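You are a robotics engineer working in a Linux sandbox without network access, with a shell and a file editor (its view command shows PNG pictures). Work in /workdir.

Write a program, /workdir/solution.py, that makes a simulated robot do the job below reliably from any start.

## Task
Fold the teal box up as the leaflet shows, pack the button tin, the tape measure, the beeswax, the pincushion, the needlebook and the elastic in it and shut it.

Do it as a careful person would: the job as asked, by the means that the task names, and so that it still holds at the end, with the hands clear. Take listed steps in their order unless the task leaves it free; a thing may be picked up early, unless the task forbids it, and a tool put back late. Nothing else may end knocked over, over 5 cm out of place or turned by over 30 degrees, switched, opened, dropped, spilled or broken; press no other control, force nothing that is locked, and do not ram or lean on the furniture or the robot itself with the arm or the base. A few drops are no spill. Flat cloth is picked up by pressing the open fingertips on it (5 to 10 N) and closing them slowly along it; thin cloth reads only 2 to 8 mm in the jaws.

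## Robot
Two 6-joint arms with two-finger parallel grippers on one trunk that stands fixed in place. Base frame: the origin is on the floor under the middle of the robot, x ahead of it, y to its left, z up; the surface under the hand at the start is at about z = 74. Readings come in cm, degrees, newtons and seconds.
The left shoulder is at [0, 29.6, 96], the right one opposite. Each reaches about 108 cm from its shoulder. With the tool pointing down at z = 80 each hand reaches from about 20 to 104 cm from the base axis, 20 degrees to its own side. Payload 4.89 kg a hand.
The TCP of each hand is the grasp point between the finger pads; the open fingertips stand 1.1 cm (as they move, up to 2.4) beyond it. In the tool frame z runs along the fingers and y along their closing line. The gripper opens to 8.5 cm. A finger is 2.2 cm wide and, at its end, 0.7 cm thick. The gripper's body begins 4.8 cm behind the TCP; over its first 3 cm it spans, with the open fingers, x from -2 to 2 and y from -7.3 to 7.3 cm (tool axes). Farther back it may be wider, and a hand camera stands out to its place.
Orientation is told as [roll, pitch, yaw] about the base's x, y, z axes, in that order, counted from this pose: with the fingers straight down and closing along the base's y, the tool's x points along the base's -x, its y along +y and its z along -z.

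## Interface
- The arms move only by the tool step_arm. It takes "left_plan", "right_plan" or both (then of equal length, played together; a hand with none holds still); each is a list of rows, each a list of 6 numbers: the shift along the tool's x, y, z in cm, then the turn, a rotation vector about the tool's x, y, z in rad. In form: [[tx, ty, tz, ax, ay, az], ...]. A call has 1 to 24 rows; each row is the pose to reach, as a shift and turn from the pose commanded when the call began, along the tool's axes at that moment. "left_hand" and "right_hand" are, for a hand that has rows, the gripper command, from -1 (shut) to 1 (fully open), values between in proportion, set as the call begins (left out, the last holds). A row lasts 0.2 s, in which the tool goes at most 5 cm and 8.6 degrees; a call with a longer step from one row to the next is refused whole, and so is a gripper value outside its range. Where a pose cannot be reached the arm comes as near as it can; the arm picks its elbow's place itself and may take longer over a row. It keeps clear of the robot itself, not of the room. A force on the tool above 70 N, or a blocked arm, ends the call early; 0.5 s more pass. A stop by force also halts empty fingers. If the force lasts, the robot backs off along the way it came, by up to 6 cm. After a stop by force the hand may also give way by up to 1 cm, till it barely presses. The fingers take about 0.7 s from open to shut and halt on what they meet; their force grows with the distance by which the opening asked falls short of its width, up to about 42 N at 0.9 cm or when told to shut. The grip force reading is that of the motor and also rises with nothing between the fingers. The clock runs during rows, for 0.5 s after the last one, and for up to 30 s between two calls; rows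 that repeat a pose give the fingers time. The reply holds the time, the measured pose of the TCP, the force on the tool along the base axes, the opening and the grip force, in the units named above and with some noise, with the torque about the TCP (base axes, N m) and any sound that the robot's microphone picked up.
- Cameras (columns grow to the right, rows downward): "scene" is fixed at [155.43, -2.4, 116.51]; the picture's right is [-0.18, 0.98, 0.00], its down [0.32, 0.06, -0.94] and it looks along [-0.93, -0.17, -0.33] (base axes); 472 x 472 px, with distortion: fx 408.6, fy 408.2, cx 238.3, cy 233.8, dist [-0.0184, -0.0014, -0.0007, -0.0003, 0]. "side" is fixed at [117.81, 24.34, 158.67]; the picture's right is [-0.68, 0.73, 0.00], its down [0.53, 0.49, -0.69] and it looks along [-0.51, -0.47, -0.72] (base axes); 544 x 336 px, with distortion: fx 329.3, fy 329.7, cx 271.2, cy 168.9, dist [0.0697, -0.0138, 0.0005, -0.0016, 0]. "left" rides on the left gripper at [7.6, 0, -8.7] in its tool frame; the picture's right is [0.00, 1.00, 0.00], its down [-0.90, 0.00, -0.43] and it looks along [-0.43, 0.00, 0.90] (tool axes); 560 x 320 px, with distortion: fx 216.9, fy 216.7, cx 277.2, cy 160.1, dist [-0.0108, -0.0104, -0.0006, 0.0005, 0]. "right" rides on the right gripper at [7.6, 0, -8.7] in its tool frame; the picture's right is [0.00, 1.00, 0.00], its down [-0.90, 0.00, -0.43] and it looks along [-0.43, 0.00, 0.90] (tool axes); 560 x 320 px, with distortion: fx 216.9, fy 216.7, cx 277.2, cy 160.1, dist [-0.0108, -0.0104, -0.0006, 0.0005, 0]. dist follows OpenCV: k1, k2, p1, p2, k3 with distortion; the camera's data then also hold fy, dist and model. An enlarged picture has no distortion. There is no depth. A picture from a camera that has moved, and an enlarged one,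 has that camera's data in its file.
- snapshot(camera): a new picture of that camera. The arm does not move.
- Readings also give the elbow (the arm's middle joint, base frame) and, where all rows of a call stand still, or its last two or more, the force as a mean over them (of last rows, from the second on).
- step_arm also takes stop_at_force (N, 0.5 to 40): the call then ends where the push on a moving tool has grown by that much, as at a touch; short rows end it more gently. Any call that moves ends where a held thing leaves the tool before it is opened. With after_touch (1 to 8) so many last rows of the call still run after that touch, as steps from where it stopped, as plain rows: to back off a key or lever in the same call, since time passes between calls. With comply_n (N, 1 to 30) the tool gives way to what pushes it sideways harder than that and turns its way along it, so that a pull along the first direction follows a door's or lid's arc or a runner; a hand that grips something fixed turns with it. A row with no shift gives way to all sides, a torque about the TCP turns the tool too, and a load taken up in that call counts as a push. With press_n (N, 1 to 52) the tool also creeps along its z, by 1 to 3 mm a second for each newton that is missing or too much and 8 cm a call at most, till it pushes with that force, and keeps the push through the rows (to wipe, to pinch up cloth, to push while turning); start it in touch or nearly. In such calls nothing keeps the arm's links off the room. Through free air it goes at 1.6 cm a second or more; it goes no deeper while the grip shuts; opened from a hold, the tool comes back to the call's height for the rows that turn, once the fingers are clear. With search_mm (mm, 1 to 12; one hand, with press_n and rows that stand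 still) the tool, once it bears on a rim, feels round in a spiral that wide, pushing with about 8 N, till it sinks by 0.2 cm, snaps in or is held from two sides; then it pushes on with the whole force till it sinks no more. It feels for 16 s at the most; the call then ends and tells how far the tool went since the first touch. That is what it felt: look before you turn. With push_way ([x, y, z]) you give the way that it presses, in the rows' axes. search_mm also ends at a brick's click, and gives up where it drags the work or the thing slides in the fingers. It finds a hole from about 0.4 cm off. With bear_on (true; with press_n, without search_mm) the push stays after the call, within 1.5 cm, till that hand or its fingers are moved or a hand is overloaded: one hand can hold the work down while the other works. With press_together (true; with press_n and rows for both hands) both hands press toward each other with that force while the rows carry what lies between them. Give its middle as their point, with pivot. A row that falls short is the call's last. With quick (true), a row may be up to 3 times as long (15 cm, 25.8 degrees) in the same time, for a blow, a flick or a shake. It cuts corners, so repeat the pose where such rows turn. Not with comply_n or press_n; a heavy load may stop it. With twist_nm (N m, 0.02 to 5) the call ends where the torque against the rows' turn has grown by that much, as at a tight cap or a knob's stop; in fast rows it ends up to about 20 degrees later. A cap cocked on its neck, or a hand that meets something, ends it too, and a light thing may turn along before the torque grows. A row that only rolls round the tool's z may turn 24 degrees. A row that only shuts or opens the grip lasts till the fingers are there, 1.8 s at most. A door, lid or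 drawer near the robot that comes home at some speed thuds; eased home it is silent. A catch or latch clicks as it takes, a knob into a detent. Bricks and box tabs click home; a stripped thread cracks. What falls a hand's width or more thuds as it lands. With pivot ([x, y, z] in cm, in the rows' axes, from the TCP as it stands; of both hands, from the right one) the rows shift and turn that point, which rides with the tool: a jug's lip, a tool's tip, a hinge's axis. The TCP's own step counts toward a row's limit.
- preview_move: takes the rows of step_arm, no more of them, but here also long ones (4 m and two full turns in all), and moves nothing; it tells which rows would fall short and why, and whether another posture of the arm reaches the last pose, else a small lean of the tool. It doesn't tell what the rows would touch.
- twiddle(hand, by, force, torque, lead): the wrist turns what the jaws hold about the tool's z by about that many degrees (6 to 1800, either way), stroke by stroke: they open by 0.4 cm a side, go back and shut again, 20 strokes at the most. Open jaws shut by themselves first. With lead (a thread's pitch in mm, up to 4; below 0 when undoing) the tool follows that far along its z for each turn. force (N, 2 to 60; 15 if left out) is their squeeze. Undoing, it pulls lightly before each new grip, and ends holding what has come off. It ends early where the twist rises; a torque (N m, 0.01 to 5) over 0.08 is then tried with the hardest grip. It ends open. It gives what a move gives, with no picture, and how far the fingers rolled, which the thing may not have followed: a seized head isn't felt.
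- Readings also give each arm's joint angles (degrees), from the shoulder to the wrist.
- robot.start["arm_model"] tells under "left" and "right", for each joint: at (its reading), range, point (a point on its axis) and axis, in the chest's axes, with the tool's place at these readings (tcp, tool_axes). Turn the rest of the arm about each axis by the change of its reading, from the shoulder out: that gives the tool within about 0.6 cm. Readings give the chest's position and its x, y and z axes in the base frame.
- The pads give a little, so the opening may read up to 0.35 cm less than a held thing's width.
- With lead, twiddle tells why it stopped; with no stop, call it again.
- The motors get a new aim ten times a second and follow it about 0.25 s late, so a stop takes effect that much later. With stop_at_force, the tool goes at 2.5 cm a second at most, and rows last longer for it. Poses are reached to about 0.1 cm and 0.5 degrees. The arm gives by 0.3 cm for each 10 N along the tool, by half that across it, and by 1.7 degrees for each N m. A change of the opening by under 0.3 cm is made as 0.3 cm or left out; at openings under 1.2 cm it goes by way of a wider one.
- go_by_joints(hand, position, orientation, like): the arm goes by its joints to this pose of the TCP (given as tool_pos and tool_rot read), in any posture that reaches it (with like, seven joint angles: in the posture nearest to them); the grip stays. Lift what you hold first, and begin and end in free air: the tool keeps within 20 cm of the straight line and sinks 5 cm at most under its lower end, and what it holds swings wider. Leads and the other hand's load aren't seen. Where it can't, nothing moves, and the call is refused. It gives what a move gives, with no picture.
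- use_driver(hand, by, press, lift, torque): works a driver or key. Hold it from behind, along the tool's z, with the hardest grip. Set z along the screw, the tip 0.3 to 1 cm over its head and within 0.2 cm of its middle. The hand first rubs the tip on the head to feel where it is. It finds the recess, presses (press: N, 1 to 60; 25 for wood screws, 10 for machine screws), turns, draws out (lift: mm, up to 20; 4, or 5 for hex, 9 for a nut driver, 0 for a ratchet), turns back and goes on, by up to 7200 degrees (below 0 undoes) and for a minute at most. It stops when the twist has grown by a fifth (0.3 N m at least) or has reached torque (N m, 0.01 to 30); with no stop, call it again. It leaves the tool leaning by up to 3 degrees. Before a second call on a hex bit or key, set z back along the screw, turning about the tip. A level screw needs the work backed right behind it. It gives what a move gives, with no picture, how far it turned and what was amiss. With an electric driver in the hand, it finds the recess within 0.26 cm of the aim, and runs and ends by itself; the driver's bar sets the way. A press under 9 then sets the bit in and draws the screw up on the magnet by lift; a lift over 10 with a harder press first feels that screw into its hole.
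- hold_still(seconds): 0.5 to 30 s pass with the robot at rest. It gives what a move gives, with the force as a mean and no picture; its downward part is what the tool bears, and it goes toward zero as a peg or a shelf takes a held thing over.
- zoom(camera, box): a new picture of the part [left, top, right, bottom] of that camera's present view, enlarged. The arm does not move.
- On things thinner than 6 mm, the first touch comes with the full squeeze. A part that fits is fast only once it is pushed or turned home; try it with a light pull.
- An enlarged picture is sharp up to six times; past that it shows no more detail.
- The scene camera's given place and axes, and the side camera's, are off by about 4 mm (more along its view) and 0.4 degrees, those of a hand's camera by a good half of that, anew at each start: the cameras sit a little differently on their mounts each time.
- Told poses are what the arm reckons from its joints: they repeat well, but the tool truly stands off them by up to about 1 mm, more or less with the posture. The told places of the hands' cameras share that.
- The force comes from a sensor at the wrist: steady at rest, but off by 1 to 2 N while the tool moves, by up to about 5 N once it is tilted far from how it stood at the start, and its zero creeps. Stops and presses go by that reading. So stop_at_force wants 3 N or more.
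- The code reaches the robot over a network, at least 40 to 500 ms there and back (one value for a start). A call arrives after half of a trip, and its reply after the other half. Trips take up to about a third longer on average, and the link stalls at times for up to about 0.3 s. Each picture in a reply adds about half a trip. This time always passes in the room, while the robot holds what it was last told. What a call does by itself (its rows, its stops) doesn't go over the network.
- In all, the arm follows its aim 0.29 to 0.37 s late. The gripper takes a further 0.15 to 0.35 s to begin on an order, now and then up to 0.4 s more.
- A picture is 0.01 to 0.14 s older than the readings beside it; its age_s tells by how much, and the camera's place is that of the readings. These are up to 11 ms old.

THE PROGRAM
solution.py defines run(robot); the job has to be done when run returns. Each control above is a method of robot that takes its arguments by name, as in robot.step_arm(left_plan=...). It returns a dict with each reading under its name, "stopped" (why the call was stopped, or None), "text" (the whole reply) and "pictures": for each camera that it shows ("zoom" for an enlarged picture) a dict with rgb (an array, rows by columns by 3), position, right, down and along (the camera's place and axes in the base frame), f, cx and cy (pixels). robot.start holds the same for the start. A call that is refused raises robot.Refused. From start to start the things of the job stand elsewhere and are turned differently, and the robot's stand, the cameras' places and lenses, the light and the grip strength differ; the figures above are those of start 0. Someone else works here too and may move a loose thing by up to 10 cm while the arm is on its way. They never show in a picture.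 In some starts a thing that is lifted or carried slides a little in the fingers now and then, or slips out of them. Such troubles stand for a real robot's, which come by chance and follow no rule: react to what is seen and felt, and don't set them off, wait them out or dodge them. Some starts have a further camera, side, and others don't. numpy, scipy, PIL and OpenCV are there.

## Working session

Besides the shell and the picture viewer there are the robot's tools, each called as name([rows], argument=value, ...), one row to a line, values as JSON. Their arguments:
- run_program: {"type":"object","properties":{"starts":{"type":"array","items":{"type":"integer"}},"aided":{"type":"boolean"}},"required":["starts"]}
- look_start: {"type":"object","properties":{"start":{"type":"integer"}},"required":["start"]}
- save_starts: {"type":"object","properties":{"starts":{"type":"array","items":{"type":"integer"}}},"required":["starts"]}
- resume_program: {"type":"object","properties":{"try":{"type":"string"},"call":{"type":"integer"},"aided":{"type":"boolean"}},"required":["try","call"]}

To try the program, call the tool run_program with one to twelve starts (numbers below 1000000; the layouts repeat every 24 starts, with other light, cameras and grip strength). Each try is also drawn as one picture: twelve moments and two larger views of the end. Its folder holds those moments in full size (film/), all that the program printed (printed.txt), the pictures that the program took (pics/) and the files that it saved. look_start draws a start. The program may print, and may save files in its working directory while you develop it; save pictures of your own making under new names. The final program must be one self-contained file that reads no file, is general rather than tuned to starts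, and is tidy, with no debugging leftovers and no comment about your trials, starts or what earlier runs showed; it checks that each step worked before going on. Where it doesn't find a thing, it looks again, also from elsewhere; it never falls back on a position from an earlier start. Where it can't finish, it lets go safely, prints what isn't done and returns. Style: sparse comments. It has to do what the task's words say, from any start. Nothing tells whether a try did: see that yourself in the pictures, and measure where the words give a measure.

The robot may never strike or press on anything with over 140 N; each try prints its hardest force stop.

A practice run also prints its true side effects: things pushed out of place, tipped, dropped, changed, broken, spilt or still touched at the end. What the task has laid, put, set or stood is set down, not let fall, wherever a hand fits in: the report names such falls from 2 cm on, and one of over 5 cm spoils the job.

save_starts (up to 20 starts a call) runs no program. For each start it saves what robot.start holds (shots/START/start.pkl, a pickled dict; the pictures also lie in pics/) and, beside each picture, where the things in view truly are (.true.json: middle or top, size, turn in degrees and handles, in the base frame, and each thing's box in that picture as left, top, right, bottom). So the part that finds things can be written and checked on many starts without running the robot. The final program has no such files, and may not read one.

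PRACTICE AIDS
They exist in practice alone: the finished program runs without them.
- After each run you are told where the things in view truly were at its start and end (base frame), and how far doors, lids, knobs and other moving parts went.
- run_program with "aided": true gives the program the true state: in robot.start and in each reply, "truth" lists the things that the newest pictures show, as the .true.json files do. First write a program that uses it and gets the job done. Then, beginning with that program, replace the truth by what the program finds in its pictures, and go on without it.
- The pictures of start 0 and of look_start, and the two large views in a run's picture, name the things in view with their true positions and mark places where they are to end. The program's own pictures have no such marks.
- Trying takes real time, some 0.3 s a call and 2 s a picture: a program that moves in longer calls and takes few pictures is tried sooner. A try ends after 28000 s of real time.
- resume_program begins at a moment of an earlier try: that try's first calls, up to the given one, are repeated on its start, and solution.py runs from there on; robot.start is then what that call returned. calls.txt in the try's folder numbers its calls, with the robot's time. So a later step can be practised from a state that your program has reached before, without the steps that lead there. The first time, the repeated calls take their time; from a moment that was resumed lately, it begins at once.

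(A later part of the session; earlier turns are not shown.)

```bash
cd /workdir; sed -n 340,660p dev/job.py
```

```text
            # The tabs drag on the floor: pulling out and up works them toward their slots.
            width = arms.width(hand) - 0.5
            arms.go(hand, at(x + 0.35, 1.1, width, 3), at(x + 0.65, 1.3, width, 6), at(x + 1.05, 1.5, width, 9),
                    step=0.1, swing=1.0, rest=5); dbg(self, hand, 'pulled', 1)
            arms.go(hand, at(x + 0.5, 1.2, arms.width(hand)), step=0.3, rest=2)
            x = box.local(arms.tip(hand))[0] + arms.width(hand) / 2
            arms.go(hand, at(x, 0.9, arms.width(hand)), grip=arms.width(hand) + 0.5, rest=3)
        else:
            raise Trouble('the tabs did not reach their slots')
        arms.go(hand, at(x + 0.1, 0.5, 1.0), step=0.2, rest=4); dbg(self, hand, 'pushed', 1)
        for name in ('front wall', 'wall top', 'inner wall'):
            self.eyes.expect(name, 90)
        arms.go(hand, grip=3.5, rest=3)
        self.lift_off(hand, 7)

    def seat_front(self, hand):
        R = attitude(-90 * OUTWARD[hand])
        self.travel(hand, self.box.pose([8.3, 0, 6.4], R), grip=0)
        zero = self.arms.force(hand)
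        self.arms.go(hand, self.box.pose([8.3, 0, 4.6], R), step=0.4, rest=4); dbg(self, hand, 'seat', 1)
        if (self.arms.force(hand) - zero)[2] < 8:
            raise Trouble('the front wall gave way')
        self.lift_off(hand)

    def fold_front(self):
        hand = self.front_hand

        def holding(step):
            def action(attempt):
                self.hold(OTHER[hand], -3.3, 4.5, 44)
                step(attempt)
            return action

        def crease(attempt):
            self.fold_panel(hand, 'wall top', [14.1, 0], EX, 5.65, 160, -90 * OUTWARD[hand], 2 + 3 * attempt)

        def roll(_):
            if self.angle['front wall'] < 18:
                self.lift_front(hand)
            else:
                self.tuck_front(hand)

        def rolled():
            return self.angle['front wall'] > 80 and self.angle['wall top'] + self.angle['inner wall'] > 168

        self.ensure('crease the inner wall', lambda: self.angle['wall top'] > 70, holding(crease), hand, 0)
        self.ensure('roll the front wall over the ears', rolled, holding(roll), hand, 0, 5)
        self.seat_front(hand)
        self.look(hand)
        if not rolled():
            raise Trouble('the front wall sprang open')

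    def crease_lid(self):
        def wing(hand):
            def action(attempt):
                self.hold(OTHER[hand], -19.5, 3.5)
                self.fold_panel(hand, f'{hand} wing', [-20.7, 9.2 * OUTWARD[hand]], OUTWARD[hand] * EY, 4.3, 170,
                                dwell=3 + 4 * attempt)
            return action

        def flap(attempt):
            self.hold('right', -19.5, 3.5)
            self.fold_panel('left', 'flap', [-30.25, 0], -EX, 4.35, 92 + 8 * attempt, yaw=-90)

        for hand in ('right', 'left'):
            self.ensure(f'fold the {hand} wing', lambda: self.angle[f'{hand} wing'] > 87, wing(hand), hand, -24)
        self.ensure("fold the lid's flap", lambda: self.angle['flap'] > 42, flap, 'left', -26)

    def raise_back(self, _):
        """Takes the lid by a wing and swings the back wall up."""
        arms, box, hand, now = self.arms, self.box, self.front_hand, self.angle['back wall']

        def at(a, depth=1.6):
            return box.pose([-8.65, 9.2 * OUTWARD[hand], 0.15] + turn(EY, a) @ [-13.0, 0, depth], attitude(0, a - 35, EX))

        self.hold(OTHER[hand], 3, 4.5)
        self.travel(hand, at(now, 6.0), grip=4.0)
        arms.go(hand, at(now), step=1.5)
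        arms.go(hand, grip=0, rest=3); dbg(self, hand, 'wing', 2)
        self.headroom = 20.0
        self.eyes.expect('back wall', 29)
        arms.go(hand, *map(at, np.arange(now + 6, 85, 6)), *[at(88)] * 3, *map(at, range(80, 39, -8)))
        arms.go(hand, *[arms.aim[hand]] * 3, at(40, 8.0), grip=4.0, step=2)

    # Packing

    def reaching(self, point, yaw, lean, width):
        """The pose that has a thing, standing at `point`, between the fingertips."""
        toward = turn(EZ, yaw) @ EX
        R = attitude(yaw, lean, toward)
        return point - 0.8 * sind(lean) * toward + (0.25 + 1.1 * sind(lean)) * EZ - tip_reach(width) * R[:, 2], R

    def elbow_room(self, hand, q):
        """How far the forearm stays from what stands beside the mat."""
        line = np.linspace(*self.table.local(self.arms.chains[hand].forward(q)[2][2:4]), 9)
        return np.hypot(line[:, 1] + MAT[1] + 6, np.maximum(0, line[:, 2] - 26.5)).min()

    def finger_room(self, name, seen, yaw, span):
        """The gap between the open fingers and the other things."""
        corners = seen.point + [[x, y * (span / 2 + t), 0] for x in (-2, -0.5, 1) for y in (1, -1) for t in (0, 1)] @ turn(EZ, yaw - 180).T
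        return min([distance_to(n, other, corners).min() for n, other in self.eyes.things.items() if n != name] + [9])

    def choose_grasp(self, hand, name, seen):
        """The turn, lean and opening that reach a thing with the forearm and the fingers clear of the rest."""
        thing, chain, options = THINGS[name], self.arms.chains[hand], []
        natural = heading(chain.points[0] - seen.point)
        for yaw in natural + np.arange(-90, 91, 3):
            grips = [(thing.width, 0, 0.5)]
            if thing.length:
                grips = [(thing.width, abs(wrap(yaw - seen.yaw, 180)), 0.2), (thing.length, abs(wrap(yaw - seen.yaw + 90, 180)), 1.5)]
            for width, askew, weight in grips:
                for play in (2.2, 1.2):
                    span = width / cosd(askew) + 2.2 * sind(askew) + play
                    if askew < 26 and span <= OPEN:
                        cost = weight * abs(yaw - natural) + 3 * askew - 25 * play + 150 * max(0, 0.5 - self.finger_room(name, seen, yaw, span))
                        options += [(cost + 1.5 * (lean - thing.lean), Grasp(yaw, lean, span, width)) for lean in range(thing.lean, 47, 4)]
        roll = chain.solve(self.reaching(self.box.origin, self.placing_yaw(hand, name), thing.lean, thing.width))[5]
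        best = np.inf, None
        for cost, grasp in sorted(options):
            if cost > best[0]:
                break
            p, R = self.reaching(seen.point, *grasp[:3])
            q = chain.reach((p, R))
            if q is not None and self.elbow_room(hand, q) > 6.9 and chain.reach((p + 7 * EZ, R)) is not None:
                best = min(best, (cost + 40 * max(0, 9 - self.elbow_room(hand, q)) + 60 * (q[5] * roll < 0), grasp))
        if best[1] is None:
            raise Trouble(f'the {name} is out of reach')
        return best[1]

    def placing_yaw(self, hand, name):
        return self.box.yaw - OUTWARD[hand] * THINGS[name].yaw

    def spot(self, name):
        x, y = THINGS[name].spot
        return self.box.world([x, -OUTWARD[self.front_hand] * y, CARD])

    def confirm(self, hand, name, before, slack):
        seen = self.eyes.find(self.eyes.shot(hand), name)
        if seen is None or np.linalg.norm((seen.point - before.point)[:2]) > slack or abs(wrap(seen.yaw - before.yaw, 180)) > 12:
            raise Trouble('it is not where it was')
        return seen

    def pick(self, hand, name):
        arms, seen = self.arms, self.eyes.things[name]
        grasp = yaw, lean, span, width = self.choose_grasp(hand, name, seen)
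        self.travel(hand, self.reaching(seen.point + 7 * EZ, yaw, lean, span), 10, grip=span)
        seen = self.confirm(hand, name, seen, 2.0)
        level = self.reaching(seen.point, yaw, lean, span)
        arms.go(hand, (level[0] + 4.5 * EZ, level[1]), (level[0] + 2.8 * EZ, level[1]), step=1.5)
        if not arms.feel(hand, -4.2 * EZ, step=0.4):
            raise Trouble('nothing under the fingers')
        ground = seen.point + (arms.pose(hand)[0] - level[0] + 0.25)[2] * EZ; dbg(self, hand, 'ground %.2f yaw %.0f lean %.0f span %.1f' % (ground[2], yaw, lean, span), 1)
        self.confirm(hand, name, seen, 0.8)
        if ground[2] > self.table.origin[2] + 1.4:
            raise Trouble('a finger came down on something')
        arms.go(hand, self.reaching(ground, yaw, lean, width))
        arms.go(hand, grip=width - 0.6, rest=4); dbg(self, hand, 'gripped gf %.0f' % arms.reply[hand + '_gripper_force'], 1)
        if not width - 0.52 < arms.width(hand) < width + 0.6:
            raise Trouble('it is not between the fingers')
        return grasp

    def put(self, hand, name, grasp):
        arms, held = self.arms, self.arms.width(hand)
        up = arms.shifted(hand, 2.6 * EZ)
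        above = self.reaching(self.spot(name) + 6.3 * EZ, self.placing_yaw(hand, name), min(grasp.lean, THINGS[name].lean + 10), grasp.width)
        way = [(np.r_[p[:2], np.interp(self.box.local(p)[0], [14, 22], [above[0][2], up[0][2]])], R)
               for p, R in arms.across(hand, up, above)]
        del self.eyes.things[name]
        arms.go(hand, up, step=0.8, carrying=True)
        arms.go(hand, *way, step=4.8, carrying=True); dbg(self, hand, 'above', 1)
        if arms.width(hand) < held - 0.3:
            raise Trouble('it slipped out')
        arms.go(hand, arms.shifted(hand, -3.2 * EZ), step=1.0, carrying=True)
        arms.feel(hand, -3.6 * EZ, 3.5, step=0.4, carrying=True); dbg(self, hand, 'set %.2f' % ((arms.pose(hand)[0] - above[0])[2] + 6.3), 1)
        arms.go(hand, grip=grasp.width + 0.7, rest=3)
        self.lift_off(hand, 7.5)

    def intrusion(self, name):
        """The shift, in the box's axes, that takes a thing out of the way of the lid's wings and flap."""
        outline = self.box.local(outline_of(name, self.eyes.things[name]))[:, :2]
        return np.maximum(0, [-9, -8.7] - outline.min(0)) - np.maximum(0, outline.max(0) - [7.4, 8.7])

    def nudge(self, hand, name):
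        """Drags a thing that lies against a wall clear of it, under one fingertip."""
        arms, shift = self.arms, self.intrusion(name)
        shift = np.r_[shift + 0.7 * np.sign(shift), 0]
        top = self.box.local(self.eyes.things[name].point) + 0.5 * np.sign(shift) + 4.5 * EZ
        self.travel(hand, self.box.pose(top, attitude(-90 * OUTWARD[hand], 8, -EX)), grip=0)
        arms.feel(hand, -3.4 * EZ, step=0.4)
        arms.go(hand, arms.shifted(hand, -0.2 * EZ), arms.shifted(hand, self.box.axes @ shift - 0.2 * EZ), step=0.4)
        self.lift_off(hand, 6)

    def overlook(self, x):
        """Looks down on the box, the board beyond it or the mat between them."""
        hand = self.front_hand
        lean = np.interp(x, [45, 66], [0, 38])
        place = [x, np.interp(x, [45, 66], [-10, -20]), np.interp(x, [45, 66], [20, 16])]
        self.hover(hand, place, attitude(180 + 20 * OUTWARD[hand], lean, -EX), 14, grip=OPEN)
        picture = self.eyes.shot(hand)
        self.eyes.list_things(picture)
        if x < 45 and not self.eyes.follow(picture):
            self.look(hand)

    def search(self, name):
        for x in (66, 40, 54, 62, 46):
            if name not in self.eyes.things:
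                self.overlook(x)
        if name not in self.eyes.things:
            raise Trouble(f'could not find the {name}')

    def in_box(self, name):
        return name in self.eyes.things and (np.abs(self.box.local(self.eyes.things[name].point)[:2]) < [8.0, 9.2]).all()

    def pack(self, name):
        arms, hand = self.arms, self.front_hand
        for _ in range(8):
            self.search(name)
            if self.in_box(name) and not self.intrusion(name).any():
                return
            try:
                if self.in_box(name):
                    self.nudge(hand, name)
                else:
                    self.put(hand, name, self.pick(hand, name))
                self.overlook(40)
            except Trouble as trouble:
                print(f'pack the {name}: {trouble}')
                self.back_off([hand], 9)
        if not self.in_box(name):
            raise Trouble(f'could not pack the {name}')

    def pack_all(self):
        self.park(OTHER[self.front_hand], -16, 32)
        for name in THINGS:
            self.pack(name)
        for name in THINGS:
            self.pack(name)

    # Shutting

    def hold_corner(self, hand):
        s = OUTWARD[hand]
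        R = attitude(-90 * s, 20, s * EY)
        R = self.stretch(hand, [10.0, 9.6 * s, self.headroom], R) @ R

        def pose_at(z):
            return self.box.pose([8.4, 9.65 * s, 5.6 + z], R, (-0.5, 0, TIP))

        self.travel(hand, pose_at(0.6), grip=0)
        self.holding = hand, 8.4, 9.65
        self.bear(hand, pose_at, 22.0)

    def back_up(self, hand):
        """Moves a hand from the front corner round to the back wall, as a stop."""
        arms, box, s = self.arms, self.box, OUTWARD[hand]
        self.release()
        R = turn(EX, -14 * s) @ attitude(-90 * s, 34, -EX)
        nail = attitude(-90 * s).T @ EX * FINGER + TIP * EZ
        arms.go(hand, box.pose([5, 15 * s, 12], attitude(-90 * s, 12, s * EY)), box.pose([-14, 14 * s, 11], R), box.pose([-12, 0, 7], R))
        arms.settle(hand)
        arms.go(hand, box.pose([-10.5, 0, 4.0], R, nail), box.pose([-8.8, 0, 4.0], R, nail), step=1)

    def shut_lid(self, _):
        """One finger pushes the lid over, the other bends the flap and leads it in behind the front wall."""
        arms, box, hand = self.arms, self.box, self.front_hand
        yaw = -90 * OUTWARD[hand]
        forward = attitude(yaw).T @ EX
        wall_now, lid_now = self.angle['back wall'], self.angle['lid']

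        def way(a):
            return np.array([sind(a), 0, cosd(a)])

        def on_lid(wall, lid, v):
            return np.array([-8.65, 0, 0.15]) + 5.3 * way(wall - 90) + (16.3 - v) * way(lid) + 0.15 * way(lid - 90)

        def at(point, lean, width):
            return box.pose(point, attitude(yaw, lean, EX), -forward * width / 2 + tip_reach(width) * EZ)

        def pushed(lid, v, lean, width):
            return at(on_lid(np.interp(lid, [0, 20], [87, 89]), lid, v), lean, width)

        def astride(lid, flap, width=4.4):
            hinge = on_lid(88, lid, 0)
            front = hinge - 0.15 * way(lid - 90) + 2.9 * way(lid + flap) + 0.15 * way(lid + flap - 90)
            lean = lid - 90 + np.degrees(np.arcsin((hinge - front) @ way(lid - 90) / width))
            return at(front - width * way(90 + lean), lean, width)

        top = on_lid(wall_now, wall_now + lid_now - 90, 0) + 4.35 * way(wall_now + lid_now + self.angle['flap'] - 90)
        self.travel(hand, at(top + EZ + 4.2 * way(-110), -20, OPEN), 26, grip=OPEN)
        self.hold_corner(OTHER[hand])
        arms.go(hand, at(top + 5.5 * way(160) + 3.5 * way(-110), -20, OPEN), step=1.5)
        arms.go(hand, *[at(on_lid(a, a - 90, 1.8), np.interp(a, [30, 90], [-30, -15]), OPEN)
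                        for a in np.linspace(wall_now - 2, 87, 11)],
                *[pushed(a, np.interp(a, [0, 30], [1.8, 3.0]), -15 - a / 12, OPEN) for a in range(4, 61, 4)]); dbg(self, hand, 'lid60', 1)
        self.back_up(OTHER[hand])
        arms.go(hand, pushed(60, 2.5, -15, 4.4), grip=4.4, step=0.7, rest=2)
        arms.go(hand, astride(61, 60), astride(63, 80), astride(65, 93), astride(67, 104), swing=4, rest=2); dbg(self, hand, 'flap104', 1)
        arms.go(hand, *[astride(a, 104) for a in range(70, 79, 2)], step=0.4); dbg(self, hand, 'in', 1)
        arms.go(hand, pushed(79, 4.2, -20, 4.4), swing=5)
        arms.go(hand, *[pushed(a, 4.2, -20, 4.4) for a in (83, 87, 90)], rest=5); dbg(self, hand, 'shut', 1)
        for name in ('back wall', 'lid', 'flap'):
            self.eyes.expect(name, 90)
        self.lift_off(hand, 8)
        arms.go(OTHER[hand], *[arms.shifted(OTHER[hand], box.axes @ by) for by in (-3 * EX, [-5, -12 * OUTWARD[hand], 4])])
        self.park(OTHER[hand], -12, 24)

    def work(self):
        self.survey()
        self.place_blank()
        for hand in HANDS:
            self.fold_side(hand)
        self.fold_front()
        self.crease_lid()
        self.ensure('raise the back wall', lambda: self.angle['back wall'] > 18, self.raise_back, self.front_hand, -18)
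        self.pack_all()
        self.ensure('shut the lid', lambda: self.angle['back wall'] + self.angle['lid'] > 174, self.shut_lid, self.front_hand, tries=1)
```

```bash
cd /workdir; cat dev/eyes.py
```

```text
# The box's shape

Panel = namedtuple('Panel', 'parent hinge out outline')


def mirrored(half):
    return half + [(x, -y) for x, y in reversed(half)]


def cut_blank():
    """The panels as they lie flat, each after the one that it hangs on."""
    panels = {
        'floor': Panel(None, (0, 0), EX, mirrored([(8.65, 9.65), (-8.65, 9.65)])),
        'front wall': Panel('floor', (8.65, 0), EX, mirrored([(14.0, 9.58), (8.65, 9.58)])),
        'wall top': Panel('front wall', (14.0, 0), EX, mirrored([(14.65, 9.4), (14.0, 9.4)])),
        'inner wall': Panel('wall top', (14.65, 0), EX, mirrored([(19.8, 9.1), (14.65, 9.35)])),
        'back wall': Panel('floor', (-8.65, 0), -EX, mirrored([(-8.65, 9.58), (-13.95, 9.58)])),
        'lid': Panel('back wall', (-13.95, 0), -EX, mirrored([(-13.95, 9.4), (-30.25, 9.4)])),
        'flap': Panel('lid', (-30.25, 0), -EX, mirrored([(-30.25, 8.75), (-34.65, 7.55)])),
    }
    ear = np.array([(8.33, 9.9), (14.3, 9.9), (14.3, 13.8), (12.3, 14.8), (8.33, 14.8)])
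    wing = np.array([(-14.6, 9.4), (-14.85, 10.2), (-15.55, 11.3), (-16.6, 12.25), (-18.0, 13.1), (-19.6, 13.7),
                     (-27.8, 13.7), (-29.5, 9.4)])
    for hand, s in OUTWARD.items():
        side = f'{hand} side'
        panels[side] = Panel('floor', (0, 9.65 * s), s * EY, [(8.33, 9.65 * s), (8.33, 15 * s), (-8.33, 15 * s), (-8.33, 9.65 * s)])
        panels[f'{hand} front ear'] = Panel(side, (8.33, 0), EX, ear * [1, s])
        panels[f'{hand} back ear'] = Panel(side, (-8.33, 0), -EX, ear * [-1, s])
        panels[f'{hand} wing'] = Panel('lid', (0, 9.3 * s), s * EY, wing * [1, s])
    return panels


class Blank:
    """The card as flat panels whose rims are cut into short strips."""

    def __init__(self):
        self.panels = cut_blank()
        self.folds = list(self.panels)[1:]
        self.outlines = [cv2.convexHull(np.float32(p.outline))[:, 0] for p in self.panels.values()]
        self.bounds, strips = [], []
        for i, outline in enumerate(self.outlines):
            along = np.roll(outline, -1, 0) - outline
            outward = along[:, ::-1] * [1, -1] / np.linalg.norm(along, axis=1)[:, None]
            self.bounds.append((outward, (outward * outline).sum(1)))
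            for corner, step, normal in zip(outline, along, outward):
                ends = corner + np.linspace(0, 1, int(np.linalg.norm(step) / 1.2) + 2)[:, None] * step
                strips += [(i, *a, *b, *normal) for a, b in zip(ends, ends[1:])]
        strips = np.array(strips)
        self.owner, self.normals = strips[:, 0].astype(int), np.c_[strips[:, 5:], 0 * strips[:, 0]]
        self.strips = np.array([np.c_[strips[:, k:k + 2], np.full(len(strips), z)]
                                for k, z in ((1, 0), (3, 0), (3, CARD), (1, CARD))]).transpose(1, 0, 2)
        beyond = (self.strips.mean(1) + 0.1 * self.normals)[:, :2]
        self.cut = ~np.any([(beyond @ n.T < d).all(1) for n, d in self.bounds], axis=0)

    def place(self, state):
        """Each panel's turn and shift, for a state that begins with x, y, z, yaw and the folds' angles."""
        placed = {'floor': (turn(EZ, state[3]), state[:3])}
        turns = Rotation.from_rotvec([np.radians(a) * np.array([self.panels[n].out[1], -self.panels[n].out[0], 0])
                                      for n, a in zip(self.folds, state[4:])]).as_matrix()
        for name, Q in zip(self.folds, turns):
            (R, t), hinge = placed[self.panels[name].parent], np.r_[self.panels[name].hinge, CARD / 2]
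            placed[name] = R @ Q, t + R @ (hinge - Q @ hinge)
        return [np.array(part) for part in zip(*placed.values())]

    def rims(self, R, t):
        return self.strips @ R[self.owner].transpose(0, 2, 1) + t[self.owner, None]

    def visible(self, R, t, points, owners, eye):
        seen = np.ones(len(points), bool)
        for i, (normals, limits) in enumerate(self.bounds):
            p, e = (points - t[i]) @ R[i] - CARD / 2 * EZ, (eye - t[i]) @ R[i] - CARD / 2 * EZ
            across = np.flatnonzero((p[:, 2] * e[2] < 0) & (owners != i))
            hits = p[across] + (e - p[across]) * (p[across, 2] / (p[across, 2] - e[2]))[:, None]
            seen[across[(hits[:, :2] @ normals.T < limits).all(1)]] = False
        return seen

    def draw(self, state, picture, scale=1):
        """Where the picture would be teal: the panels' faces, less their cut edges."""
        R, t = self.place(state)
        rims = self.rims(R, t)
        pixels = np.int32(np.round(((picture.project(rims) + 0.5) * scale - 0.5) * 16))
        image = np.zeros(np.multiply(picture.teal.shape, scale), np.uint8)
        for i in range(len(R)):
            cv2.fillConvexPoly(image, cv2.convexHull(pixels[self.owner == i].reshape(-1, 2)), 1, shift=4)
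        middles, normals = rims.mean(1), (R[self.owner] @ self.normals[:, :, None])[:, :, 0]
        shown = np.flatnonzero(self.cut & (((picture.position - middles) * normals).sum(1) > 0))
        for i in shown[self.visible(R, t, middles[shown], self.owner[shown], picture.position)]:
            cv2.fillConvexPoly(image, pixels[i], 0, shift=4)
        return image


# Pictures

TABLE_HEIGHT = 74.0
MAT_TINT = np.array([0.40, -0.20])
TEAL_TINT = np.array([0.63, -0.02])
TINTS = {
    'button tin': (-0.70, -0.02), 'tape measure': (-0.42, 0.10), 'beeswax': (-0.19, -0.66),
    'pincushion': (0.37, -0.39), 'needlebook': (0.20, 0.41), 'elastic': (-0.51, -0.69),
    'white': (-0.02, -0.02), 'wood': (-0.19, -0.31), 'mat': MAT_TINT, 'teal': TEAL_TINT,
}
NEIGHBOURS = np.array([(x, y, 3 * a) for x in (-1, 0, 1) for y in (-1, 0, 1) for a in (-1, 0, 1) if x or y or a])


def ramp(value, low, high):
    return np.clip((value - low) / (high - low), 0, 1)


def disc(radius):
    return cv2.getStructuringElement(cv2.MORPH_ELLIPSE, (2 * int(round(radius)) + 1,) * 2)


def sample(image, pixels):
    pixels = np.float32(pixels)
    return cv2.remap(image, pixels[..., 0], pixels[..., 1], cv2.INTER_LINEAR)


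def colour_cast(tints):
    """The shift of tint that explains most of a picture as mat and card."""
    tints, found = tints[tints[:, 0] > 0.1], []
    for cast in np.outer([-0.1, 0, 0.1], [1, 1]):
        for _ in range(5):
            off = np.stack([tints - MAT_TINT, tints - TEAL_TINT]) - cast
            close = np.linalg.norm(off, axis=2) < 0.12
            cast = cast + (np.median(off[close], axis=0) if close.sum() > 100 else 0)
        found.append((np.sqrt(close.sum(1)).sum(), *cast))
    return np.array(max(found)[1:])


class Picture:
    """A picture freed of distortion and colour cast, with maps of the teal card, the green mat and the robot."""

    def __init__(self, shot, camera, cast=None):
        self.camera = camera
        self.lens = np.array([[shot['f'], 0, shot['cx']], [0, shot.get('fy', shot['f']), shot['cy']], [0, 0, 1]])
        self.told = np.array(shot['position'], float), np.array([shot[k] for k in ('right', 'down', 'along')], float)
        self.position, self.axes = self.told
        dist = np.zeros(5) if shot.get('dist') is None else np.array(shot['dist'], float)
        grid = cv2.initUndistortRectifyMap(self.lens, dist, None, self.lens, shot['rgb'].shape[1::-1], cv2.CV_32FC1)
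        rgb = cv2.remap(cv2.GaussianBlur(np.float32(shot['rgb']), (0, 0), 0.6), *grid, cv2.INTER_LINEAR,
                        borderMode=cv2.BORDER_REPLICATE) + 5
        tint = np.diff(np.log(rgb), axis=2)
        self.cast = cast = colour_cast(tint[::4, ::4].reshape(-1, 2)) if cast is None else cast
        self.tint = np.float32(tint - cast)
        green, blue = self.tint.transpose(2, 0, 1)
        self.teal = ramp(green + blue, 0.28, 0.52) * ramp(green, 0.2, 0.4) * ramp(blue, 0.35, 0.2)
        self.mat = ramp(green, 0.12, 0.28) * ramp(blue, 0.02, -0.08) * (1 - self.teal)
        coloured = self.teal + self.mat > 0.5
        self.light = rgb[..., 1] / np.percentile(rgb[coloured, 1] if coloured.any() else rgb, 70)
        self.contrast = np.float32(rgb[..., 2] - 1.5 * np.exp(cast.sum()) * rgb[..., 0])
        robot = ~coloured & ((self.light < 0.55) & (green > -0.25) | (green > -0.13) & (blue > -0.11))
        robot = cv2.dilate(cv2.morphologyEx(np.uint8(robot), cv2.MORPH_OPEN, np.ones((6, 6))), np.ones((7, 7)))
        self.clear = np.float32(1 - robot)
        self.gain = (2 * self.teal - 1) * self.clear

    def mount(self, error):
        """Corrects the camera's place (cm) and turn (degrees), in its own axes."""
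        self.position = self.told[0] + error[:3] @ self.told[1]
        self.axes = turn(error[3:], 1) @ self.told[1]

    def project(self, points):
        p = (points - self.position) @ self.axes.T @ self.lens.T
        return np.clip(p[..., :2] / np.maximum(p[..., 2:], 0.5), -3000, 3000)


class Plan:
    """A level rectangle on which pictures are laid, to be searched for flat shapes."""

    def __init__(self, frame, xs, ys, grid):
        x, y = np.meshgrid(np.arange(*xs, grid), np.arange(*ys, grid), indexing='ij')
        self.points, self.yaw, self.grid = frame.world(np.stack([x, y, 0 * x], -1)), frame.yaw, grid

    def blend(self, pictures, maps):
        """The maps seen from above, each place mostly from the sharpest picture; nought where none shows it."""
        total, weight = 0, 1e-6
        for picture, image in zip(pictures, maps):
            pixels = picture.project(self.points)
            sharp = (picture.lens[0, 0] / np.linalg.norm(self.points - picture.position, axis=2)) ** 2
            total, weight = total + sharp * sample(image * picture.clear, pixels), weight + sharp * sample(picture.clear, pixels)
        return np.float32(total / weight)

    def match(self, view, shapes, yaws, rim, hollow=False):
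        """The frame in which the shapes are best filled and a rim round them is best empty, and how well."""
        rim = disc(rim / self.grid)
        n = int(np.linalg.norm(np.vstack(shapes), axis=1).max() / self.grid) + len(rim)
        view, best = np.pad(view, n), (-np.inf,)
        for yaw in yaws:
            inside = np.zeros((2 * n + 1,) * 2, np.uint8)
            for shape in shapes:
                corners = (np.asarray(shape) @ turn(EZ, yaw)[:2, :2].T / self.grid + n)[:, ::-1]
                cv2.fillConvexPoly(inside, np.int32(np.round(corners * 16)), 1, shift=4)
            template = 2.0 * inside - cv2.dilate(inside, rim) - hollow * cv2.erode(inside, rim)
            _, score, _, (j, i) = cv2.minMaxLoc(cv2.matchTemplate(view, np.float32(template), cv2.TM_CCORR))
            best = max(best, (score / (template > 0).sum(), yaw, i, j))
        score, yaw, i, j = best
        return Frame(self.points[i, j], self.yaw + yaw), score


class Eyes:
    """Keeps track of the box and the things. The state holds the box's pose, its folds and the hand cameras' errors."""

    def __init__(self, robot):
        self.robot, self.blank = robot, Blank()
        self.state = np.zeros(4 + len(self.blank.folds) + 12)
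        self.before = self.state.copy()
        self.table = None
        self.casts, self.things, self.sureness = {}, {}, {}; self.scores = {}

    @property
    def box(self):
        return Frame(self.state[:3], self.state[3])

    @box.setter
    def box(self, frame):
        self.state[:4] = *frame.origin, frame.yaw

    @property
    def angles(self):
        return dict(zip(self.blank.folds, self.state[4:]))

    def expect(self, fold, angle):
        self.state[4 + self.blank.folds.index(fold)] = angle

    def mounted(self, picture, state):
        if picture.camera in HANDS:
            picture.mount(state[-12:].reshape(2, 6)[HANDS.index(picture.camera)])
        return picture

    def shot(self, camera):
        shot = self.robot.snapshot(camera=camera)['pictures'][camera]
        return self.mounted(Picture(shot, camera, self.casts.get(camera)), self.state)

    # The mat and the flat blank

    def find_mat(self, pictures, plan, yaws, rim):
        corners = np.array([[1, 1], [-1, 1], [-1, -1], [1, -1]]) * MAT / 2
        view = plan.blend(pictures, [2 * p.mat + p.teal - 1 for p in pictures])
        middle, score = plan.match(view, [corners], yaws, rim, hollow=True); self.note = score
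        self.table = Frame(middle.world([*corners[1], 0]), middle.yaw)
        return score > 0.5

    def find_blank(self, pictures):
        plan = Plan(self.table, (0, MAT[0]), (-MAT[1] - 10, 20), 0.7)
        view = plan.blend(pictures, [2 * p.teal - 1 for p in pictures])
        self.box, score = plan.match(view, self.blank.outlines, range(-180, 180, 3), 2.0); self.note = self.note, score
        return score > 0.7

    def get_bearings(self, pictures):
        """Finds the mat and the blank roughly, anywhere ahead; says whether it did."""
        plan = Plan(Frame([0, 0, TABLE_HEIGHT], 0), (-10, 130), (-80, 80), 1.0)
        return self.find_mat(pictures, plan, range(-90, 90, 2), 3.0) and self.find_blank(pictures)

    def calibrate(self, pictures, height=None):
        """Fits the blank and the hand cameras to several views; says whether they all agree."""
        self.casts.update({p.camera: p.cast for p in pictures})
        if height is not None:
            self.state[2] = height
        prior = np.r_[self.state[:-12], np.zeros(12)]
        self.state = self.refine(self.state, pictures, prior, self.spread(3.0, height is None, 0, 0.25), (12, 8, 4, 2, 2))
        self.before = self.state.copy()
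        middle = Frame(np.r_[self.table.world([MAT[0] / 2, -MAT[1] / 2, 0])[:2], self.state[2]], self.table.yaw)
        plan = Plan(middle, (-MAT[0] / 2 - 8, MAT[0] / 2 + 8), (-MAT[1] / 2 - 8, MAT[1] / 2 + 8), 0.2)
        pictures = [self.mounted(p, self.state) for p in pictures]
        return self.find_mat(pictures, plan, np.arange(-4, 4.1, 0.25), 1.0) and all(map(self.agrees, pictures))

    # Fitting the card's shape to a picture

    def score(self, state, picture):
        return float(np.vdot(self.blank.draw(state, picture), picture.gain))

    def agrees(self, picture):
        """Whether teal ends where the fitted card ends."""
        drawn = self.blank.draw(self.state, picture)
        inner, outer = cv2.erode(drawn, disc(3)), cv2.dilate(drawn, disc(3))
        filled, empty = inner - cv2.erode(inner, disc(4)), cv2.dilate(outer, disc(4)) - outer
        wrong = np.vdot(filled * picture.clear, picture.teal < 0.5) + np.vdot(empty * picture.clear, picture.teal > 0.5)
        shown = np.vdot(filled + empty, picture.clear); self.wrong = getattr(self, 'wrong', []) + [round(wrong / (shown + 1), 3)]
        return shown > 1500 and wrong < 0.12 * shown

    def edges(self, state, picture, reach):
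        """Pairs points on the rims with the nearest borders of teal; gives the points, the borders and their normals."""
        blank = self.blank
        R, t = blank.place(state)
        ends = blank.rims(R, t).reshape(-1, 2, 2, 3).reshape(-1, 2, 3)
        a, b = picture.project(ends).transpose(1, 0, 2)
        pixels, length = (a + b) / 2, np.linalg.norm(b - a, axis=1)
        normals = (b - a)[:, ::-1] * [1, -1] / (length[:, None] + 1e-9)
        drawn = np.float32(blank.draw(state, picture, 3))
        inside, outside = sample(drawn, (pixels + np.array([-0.7, 0.7])[:, None, None] * normals) * 3 + 1)
        normals *= np.sign(inside - outside)[:, None]
        steps = np.arange(-reach - 3, reach + 3.1, 0.5)
        lines = pixels[:, None] + steps[:, None] * normals[:, None]
        teal, fall = sample(picture.teal, lines), np.maximum(0, -np.gradient(sample(picture.contrast, lines), axis=1))
        crossing = (teal[:, :-1] > 0.5) & (teal[:, 1:] <= 0.5) & (np.abs(steps[:-1]) <= reach)
        nearest = np.argmax(crossing / (1 + np.abs(steps[:-1] + 0.5)), axis=1)
        fall = fall ** 2 * (np.abs(steps - steps[nearest, None] - 0.75) < 2.3) + 1e-9
        borders = pixels + (fall @ steps / fall.sum(1))[:, None] * normals
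        clear = sample(picture.clear, np.stack([borders - 2 * normals, borders + 2 * normals])).min(0) > 0.99
        good = (np.abs(inside - outside) > 0.6) & crossing.any(1) & clear & (length > 2)
        good &= blank.visible(R, t, ends.mean(1), blank.owner.repeat(2), picture.position)
        return np.flatnonzero(good), borders[good], normals[good]

    def refine(self, state, pictures, prior, spread, reaches=(8, 4, 2, 2)):
        """Fits the state to the borders of teal. `spread` tells how far each entry may be expected off its prior."""
        free = np.flatnonzero(spread)

        def misses(state, pairs):
            middles = self.blank.rims(*self.blank.place(state)).reshape(-1, 2, 3).mean(1)
            return np.hstack([((self.mounted(p, state).project(middles[i]) - borders) * normals).sum(1)
                              for p, (i, borders, normals) in zip(pictures, pairs)])

        for reach in reaches:
            pairs = [self.edges(state, self.mounted(p, state), reach) for p in pictures]
            miss = misses(state, pairs)
            slopes = np.array([misses(state + 0.01 * step, pairs) - miss for step in np.eye(len(state))[free]]).T / 0.01
            change, stiffness = np.zeros(len(free)), spread[free] ** -2.0
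            for _ in range(6):
                weighted = slopes.T / (1 + ((miss + slopes @ change) / (0.3 * reach)) ** 2)
                change = np.linalg.solve(weighted @ slopes + np.diag(stiffness), stiffness * (prior - state)[free] - weighted @ miss)
            state = state.copy()
            state[free] += change
        return state

    def spread(self, place=0.0, height=0.0, folds=0.0, cameras=0.0):
        return np.r_[place, place, height, 3 * place, [folds] * len(self.blank.folds), [cameras] * 12]

    def shift_to_fit(self, state, picture, steps):
        """Moves and turns the box as long as that makes it cover more teal."""
        best = self.score(state, picture)
        for step in steps:
            for _ in range(12):
                trials = np.tile(state, (len(NEIGHBOURS), 1))
                trials[:, [0, 1, 3]] += step * NEIGHBOURS
                scores = [self.score(trial, picture) for trial in trials]
                if max(scores) <= best:
                    break
                state, best = trials[np.argmax(scores)], max(scores)
        return state

    def bend_to_fit(self, state, picture, folds):
        """Tries each fold through its range. One that was not worked on needs more proof to change."""
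        for k in folds:
            likely = np.array([self.state[k], self.before[k]])
            worked = np.ptp(likely) > 0
            angles = np.r_[state[k], likely, np.arange(-45 if 'ear' in self.blank.folds[k - 4] else 0, 130, 3)]
            trials = np.tile(state, (len(angles), 1))
            trials[:, k] = angles
            off = np.abs(angles[:, None] - likely)
            price = (off + [0, 20]).min(1) if worked else 2.5 * off[:, 0] + 150 * (off[:, 0] > 0) * (likely[0] < 5)
            state = trials[np.argmax([self.score(trial, picture) for trial in trials] - price)]
        return state

    def track(self, picture):
        folds = np.arange(4, len(self.state) - 12)
        state = self.bend_to_fit(self.state, picture, folds[(self.state != self.before)[folds]])
        state = self.shift_to_fit(state, picture, (2, 0.8, 0.3))
        for _ in range(2):
            state = self.bend_to_fit(state, picture, folds)
            spread = self.spread(place=0.5, folds=3.0)
            spread[folds[np.abs(state[folds]) < 5]] = 0
            state = self.refine(state, [picture], state, spread, (3, 2))
        return state

    def follow(self, picture):
        """Updates the box's pose and folds; says whether the picture bears them out."""
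        expected, self.state = self.state, self.track(picture)
        if not self.agrees(picture):
            self.state = expected
            return False
        self.before = self.state.copy()
        return True

    # The things

    def masks(self, picture, plan):
        """For each thing, the places of a plan that have its colour, in any degree of glare."""
        palette = np.float32([np.multiply(tint, s) for tint in TINTS.values() for s in (1.1, 0.85, 0.6)])
        nearest = ((palette ** 2).sum(1) - 2 * picture.tint @ palette.T).argmin(2) // 3
        pixels = picture.project(plan.points)
        masks = {name: sample(np.float32(nearest == i), pixels) for i, name in enumerate(TINTS)}
        band = cv2.dilate(cv2.morphologyEx(masks['elastic'], cv2.MORPH_OPEN, disc(3)), disc(2.2 / plan.grid))
        masks['elastic'] += masks['white'] * band * sample(ramp(picture.light, 0.9, 1.2), pixels)
        return {name: cv2.morphologyEx(cv2.morphologyEx(masks[name], cv2.MORPH_OPEN, disc(1)), cv2.MORPH_CLOSE, disc(4))
                for name in THINGS}

    def list_things(self, picture):
        """Notes the things that a picture shows on or beside the mat, and forgets those that have gone."""
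        plan = Plan(Frame(self.table.world([0, 0, 1.5]), self.table.yaw), (20, MAT[0] + 6), (-MAT[1], 2), 0.12)
        for name, view in self.masks(picture, plan).items():
            thing, known = THINGS[name], self.things.get(name)
            shape = outline_of(name, Seen(np.zeros(3), 0))[:, :2]
            frame, score = plan.match(view, [shape], range(0, 180, 3) if thing.length else [-plan.yaw], 0.8); self.scores[name] = score
            seen = Seen(frame.origin - thing.height / 2 * EZ, frame.yaw)
            if score > 0.45:
                if known is None or score > self.sureness[name] - 0.08 or np.linalg.norm(seen.point - known.point) > 2:
                    self.things[name], self.sureness[name] = seen, score
            elif known and (np.abs(picture.project(known.point) - [280, 105]) < [230, 70]).all():
                del self.things[name]

    def find(self, picture, name):
        self.things.pop(name, None)
        self.list_things(picture)
        return self.things.get(name)
```

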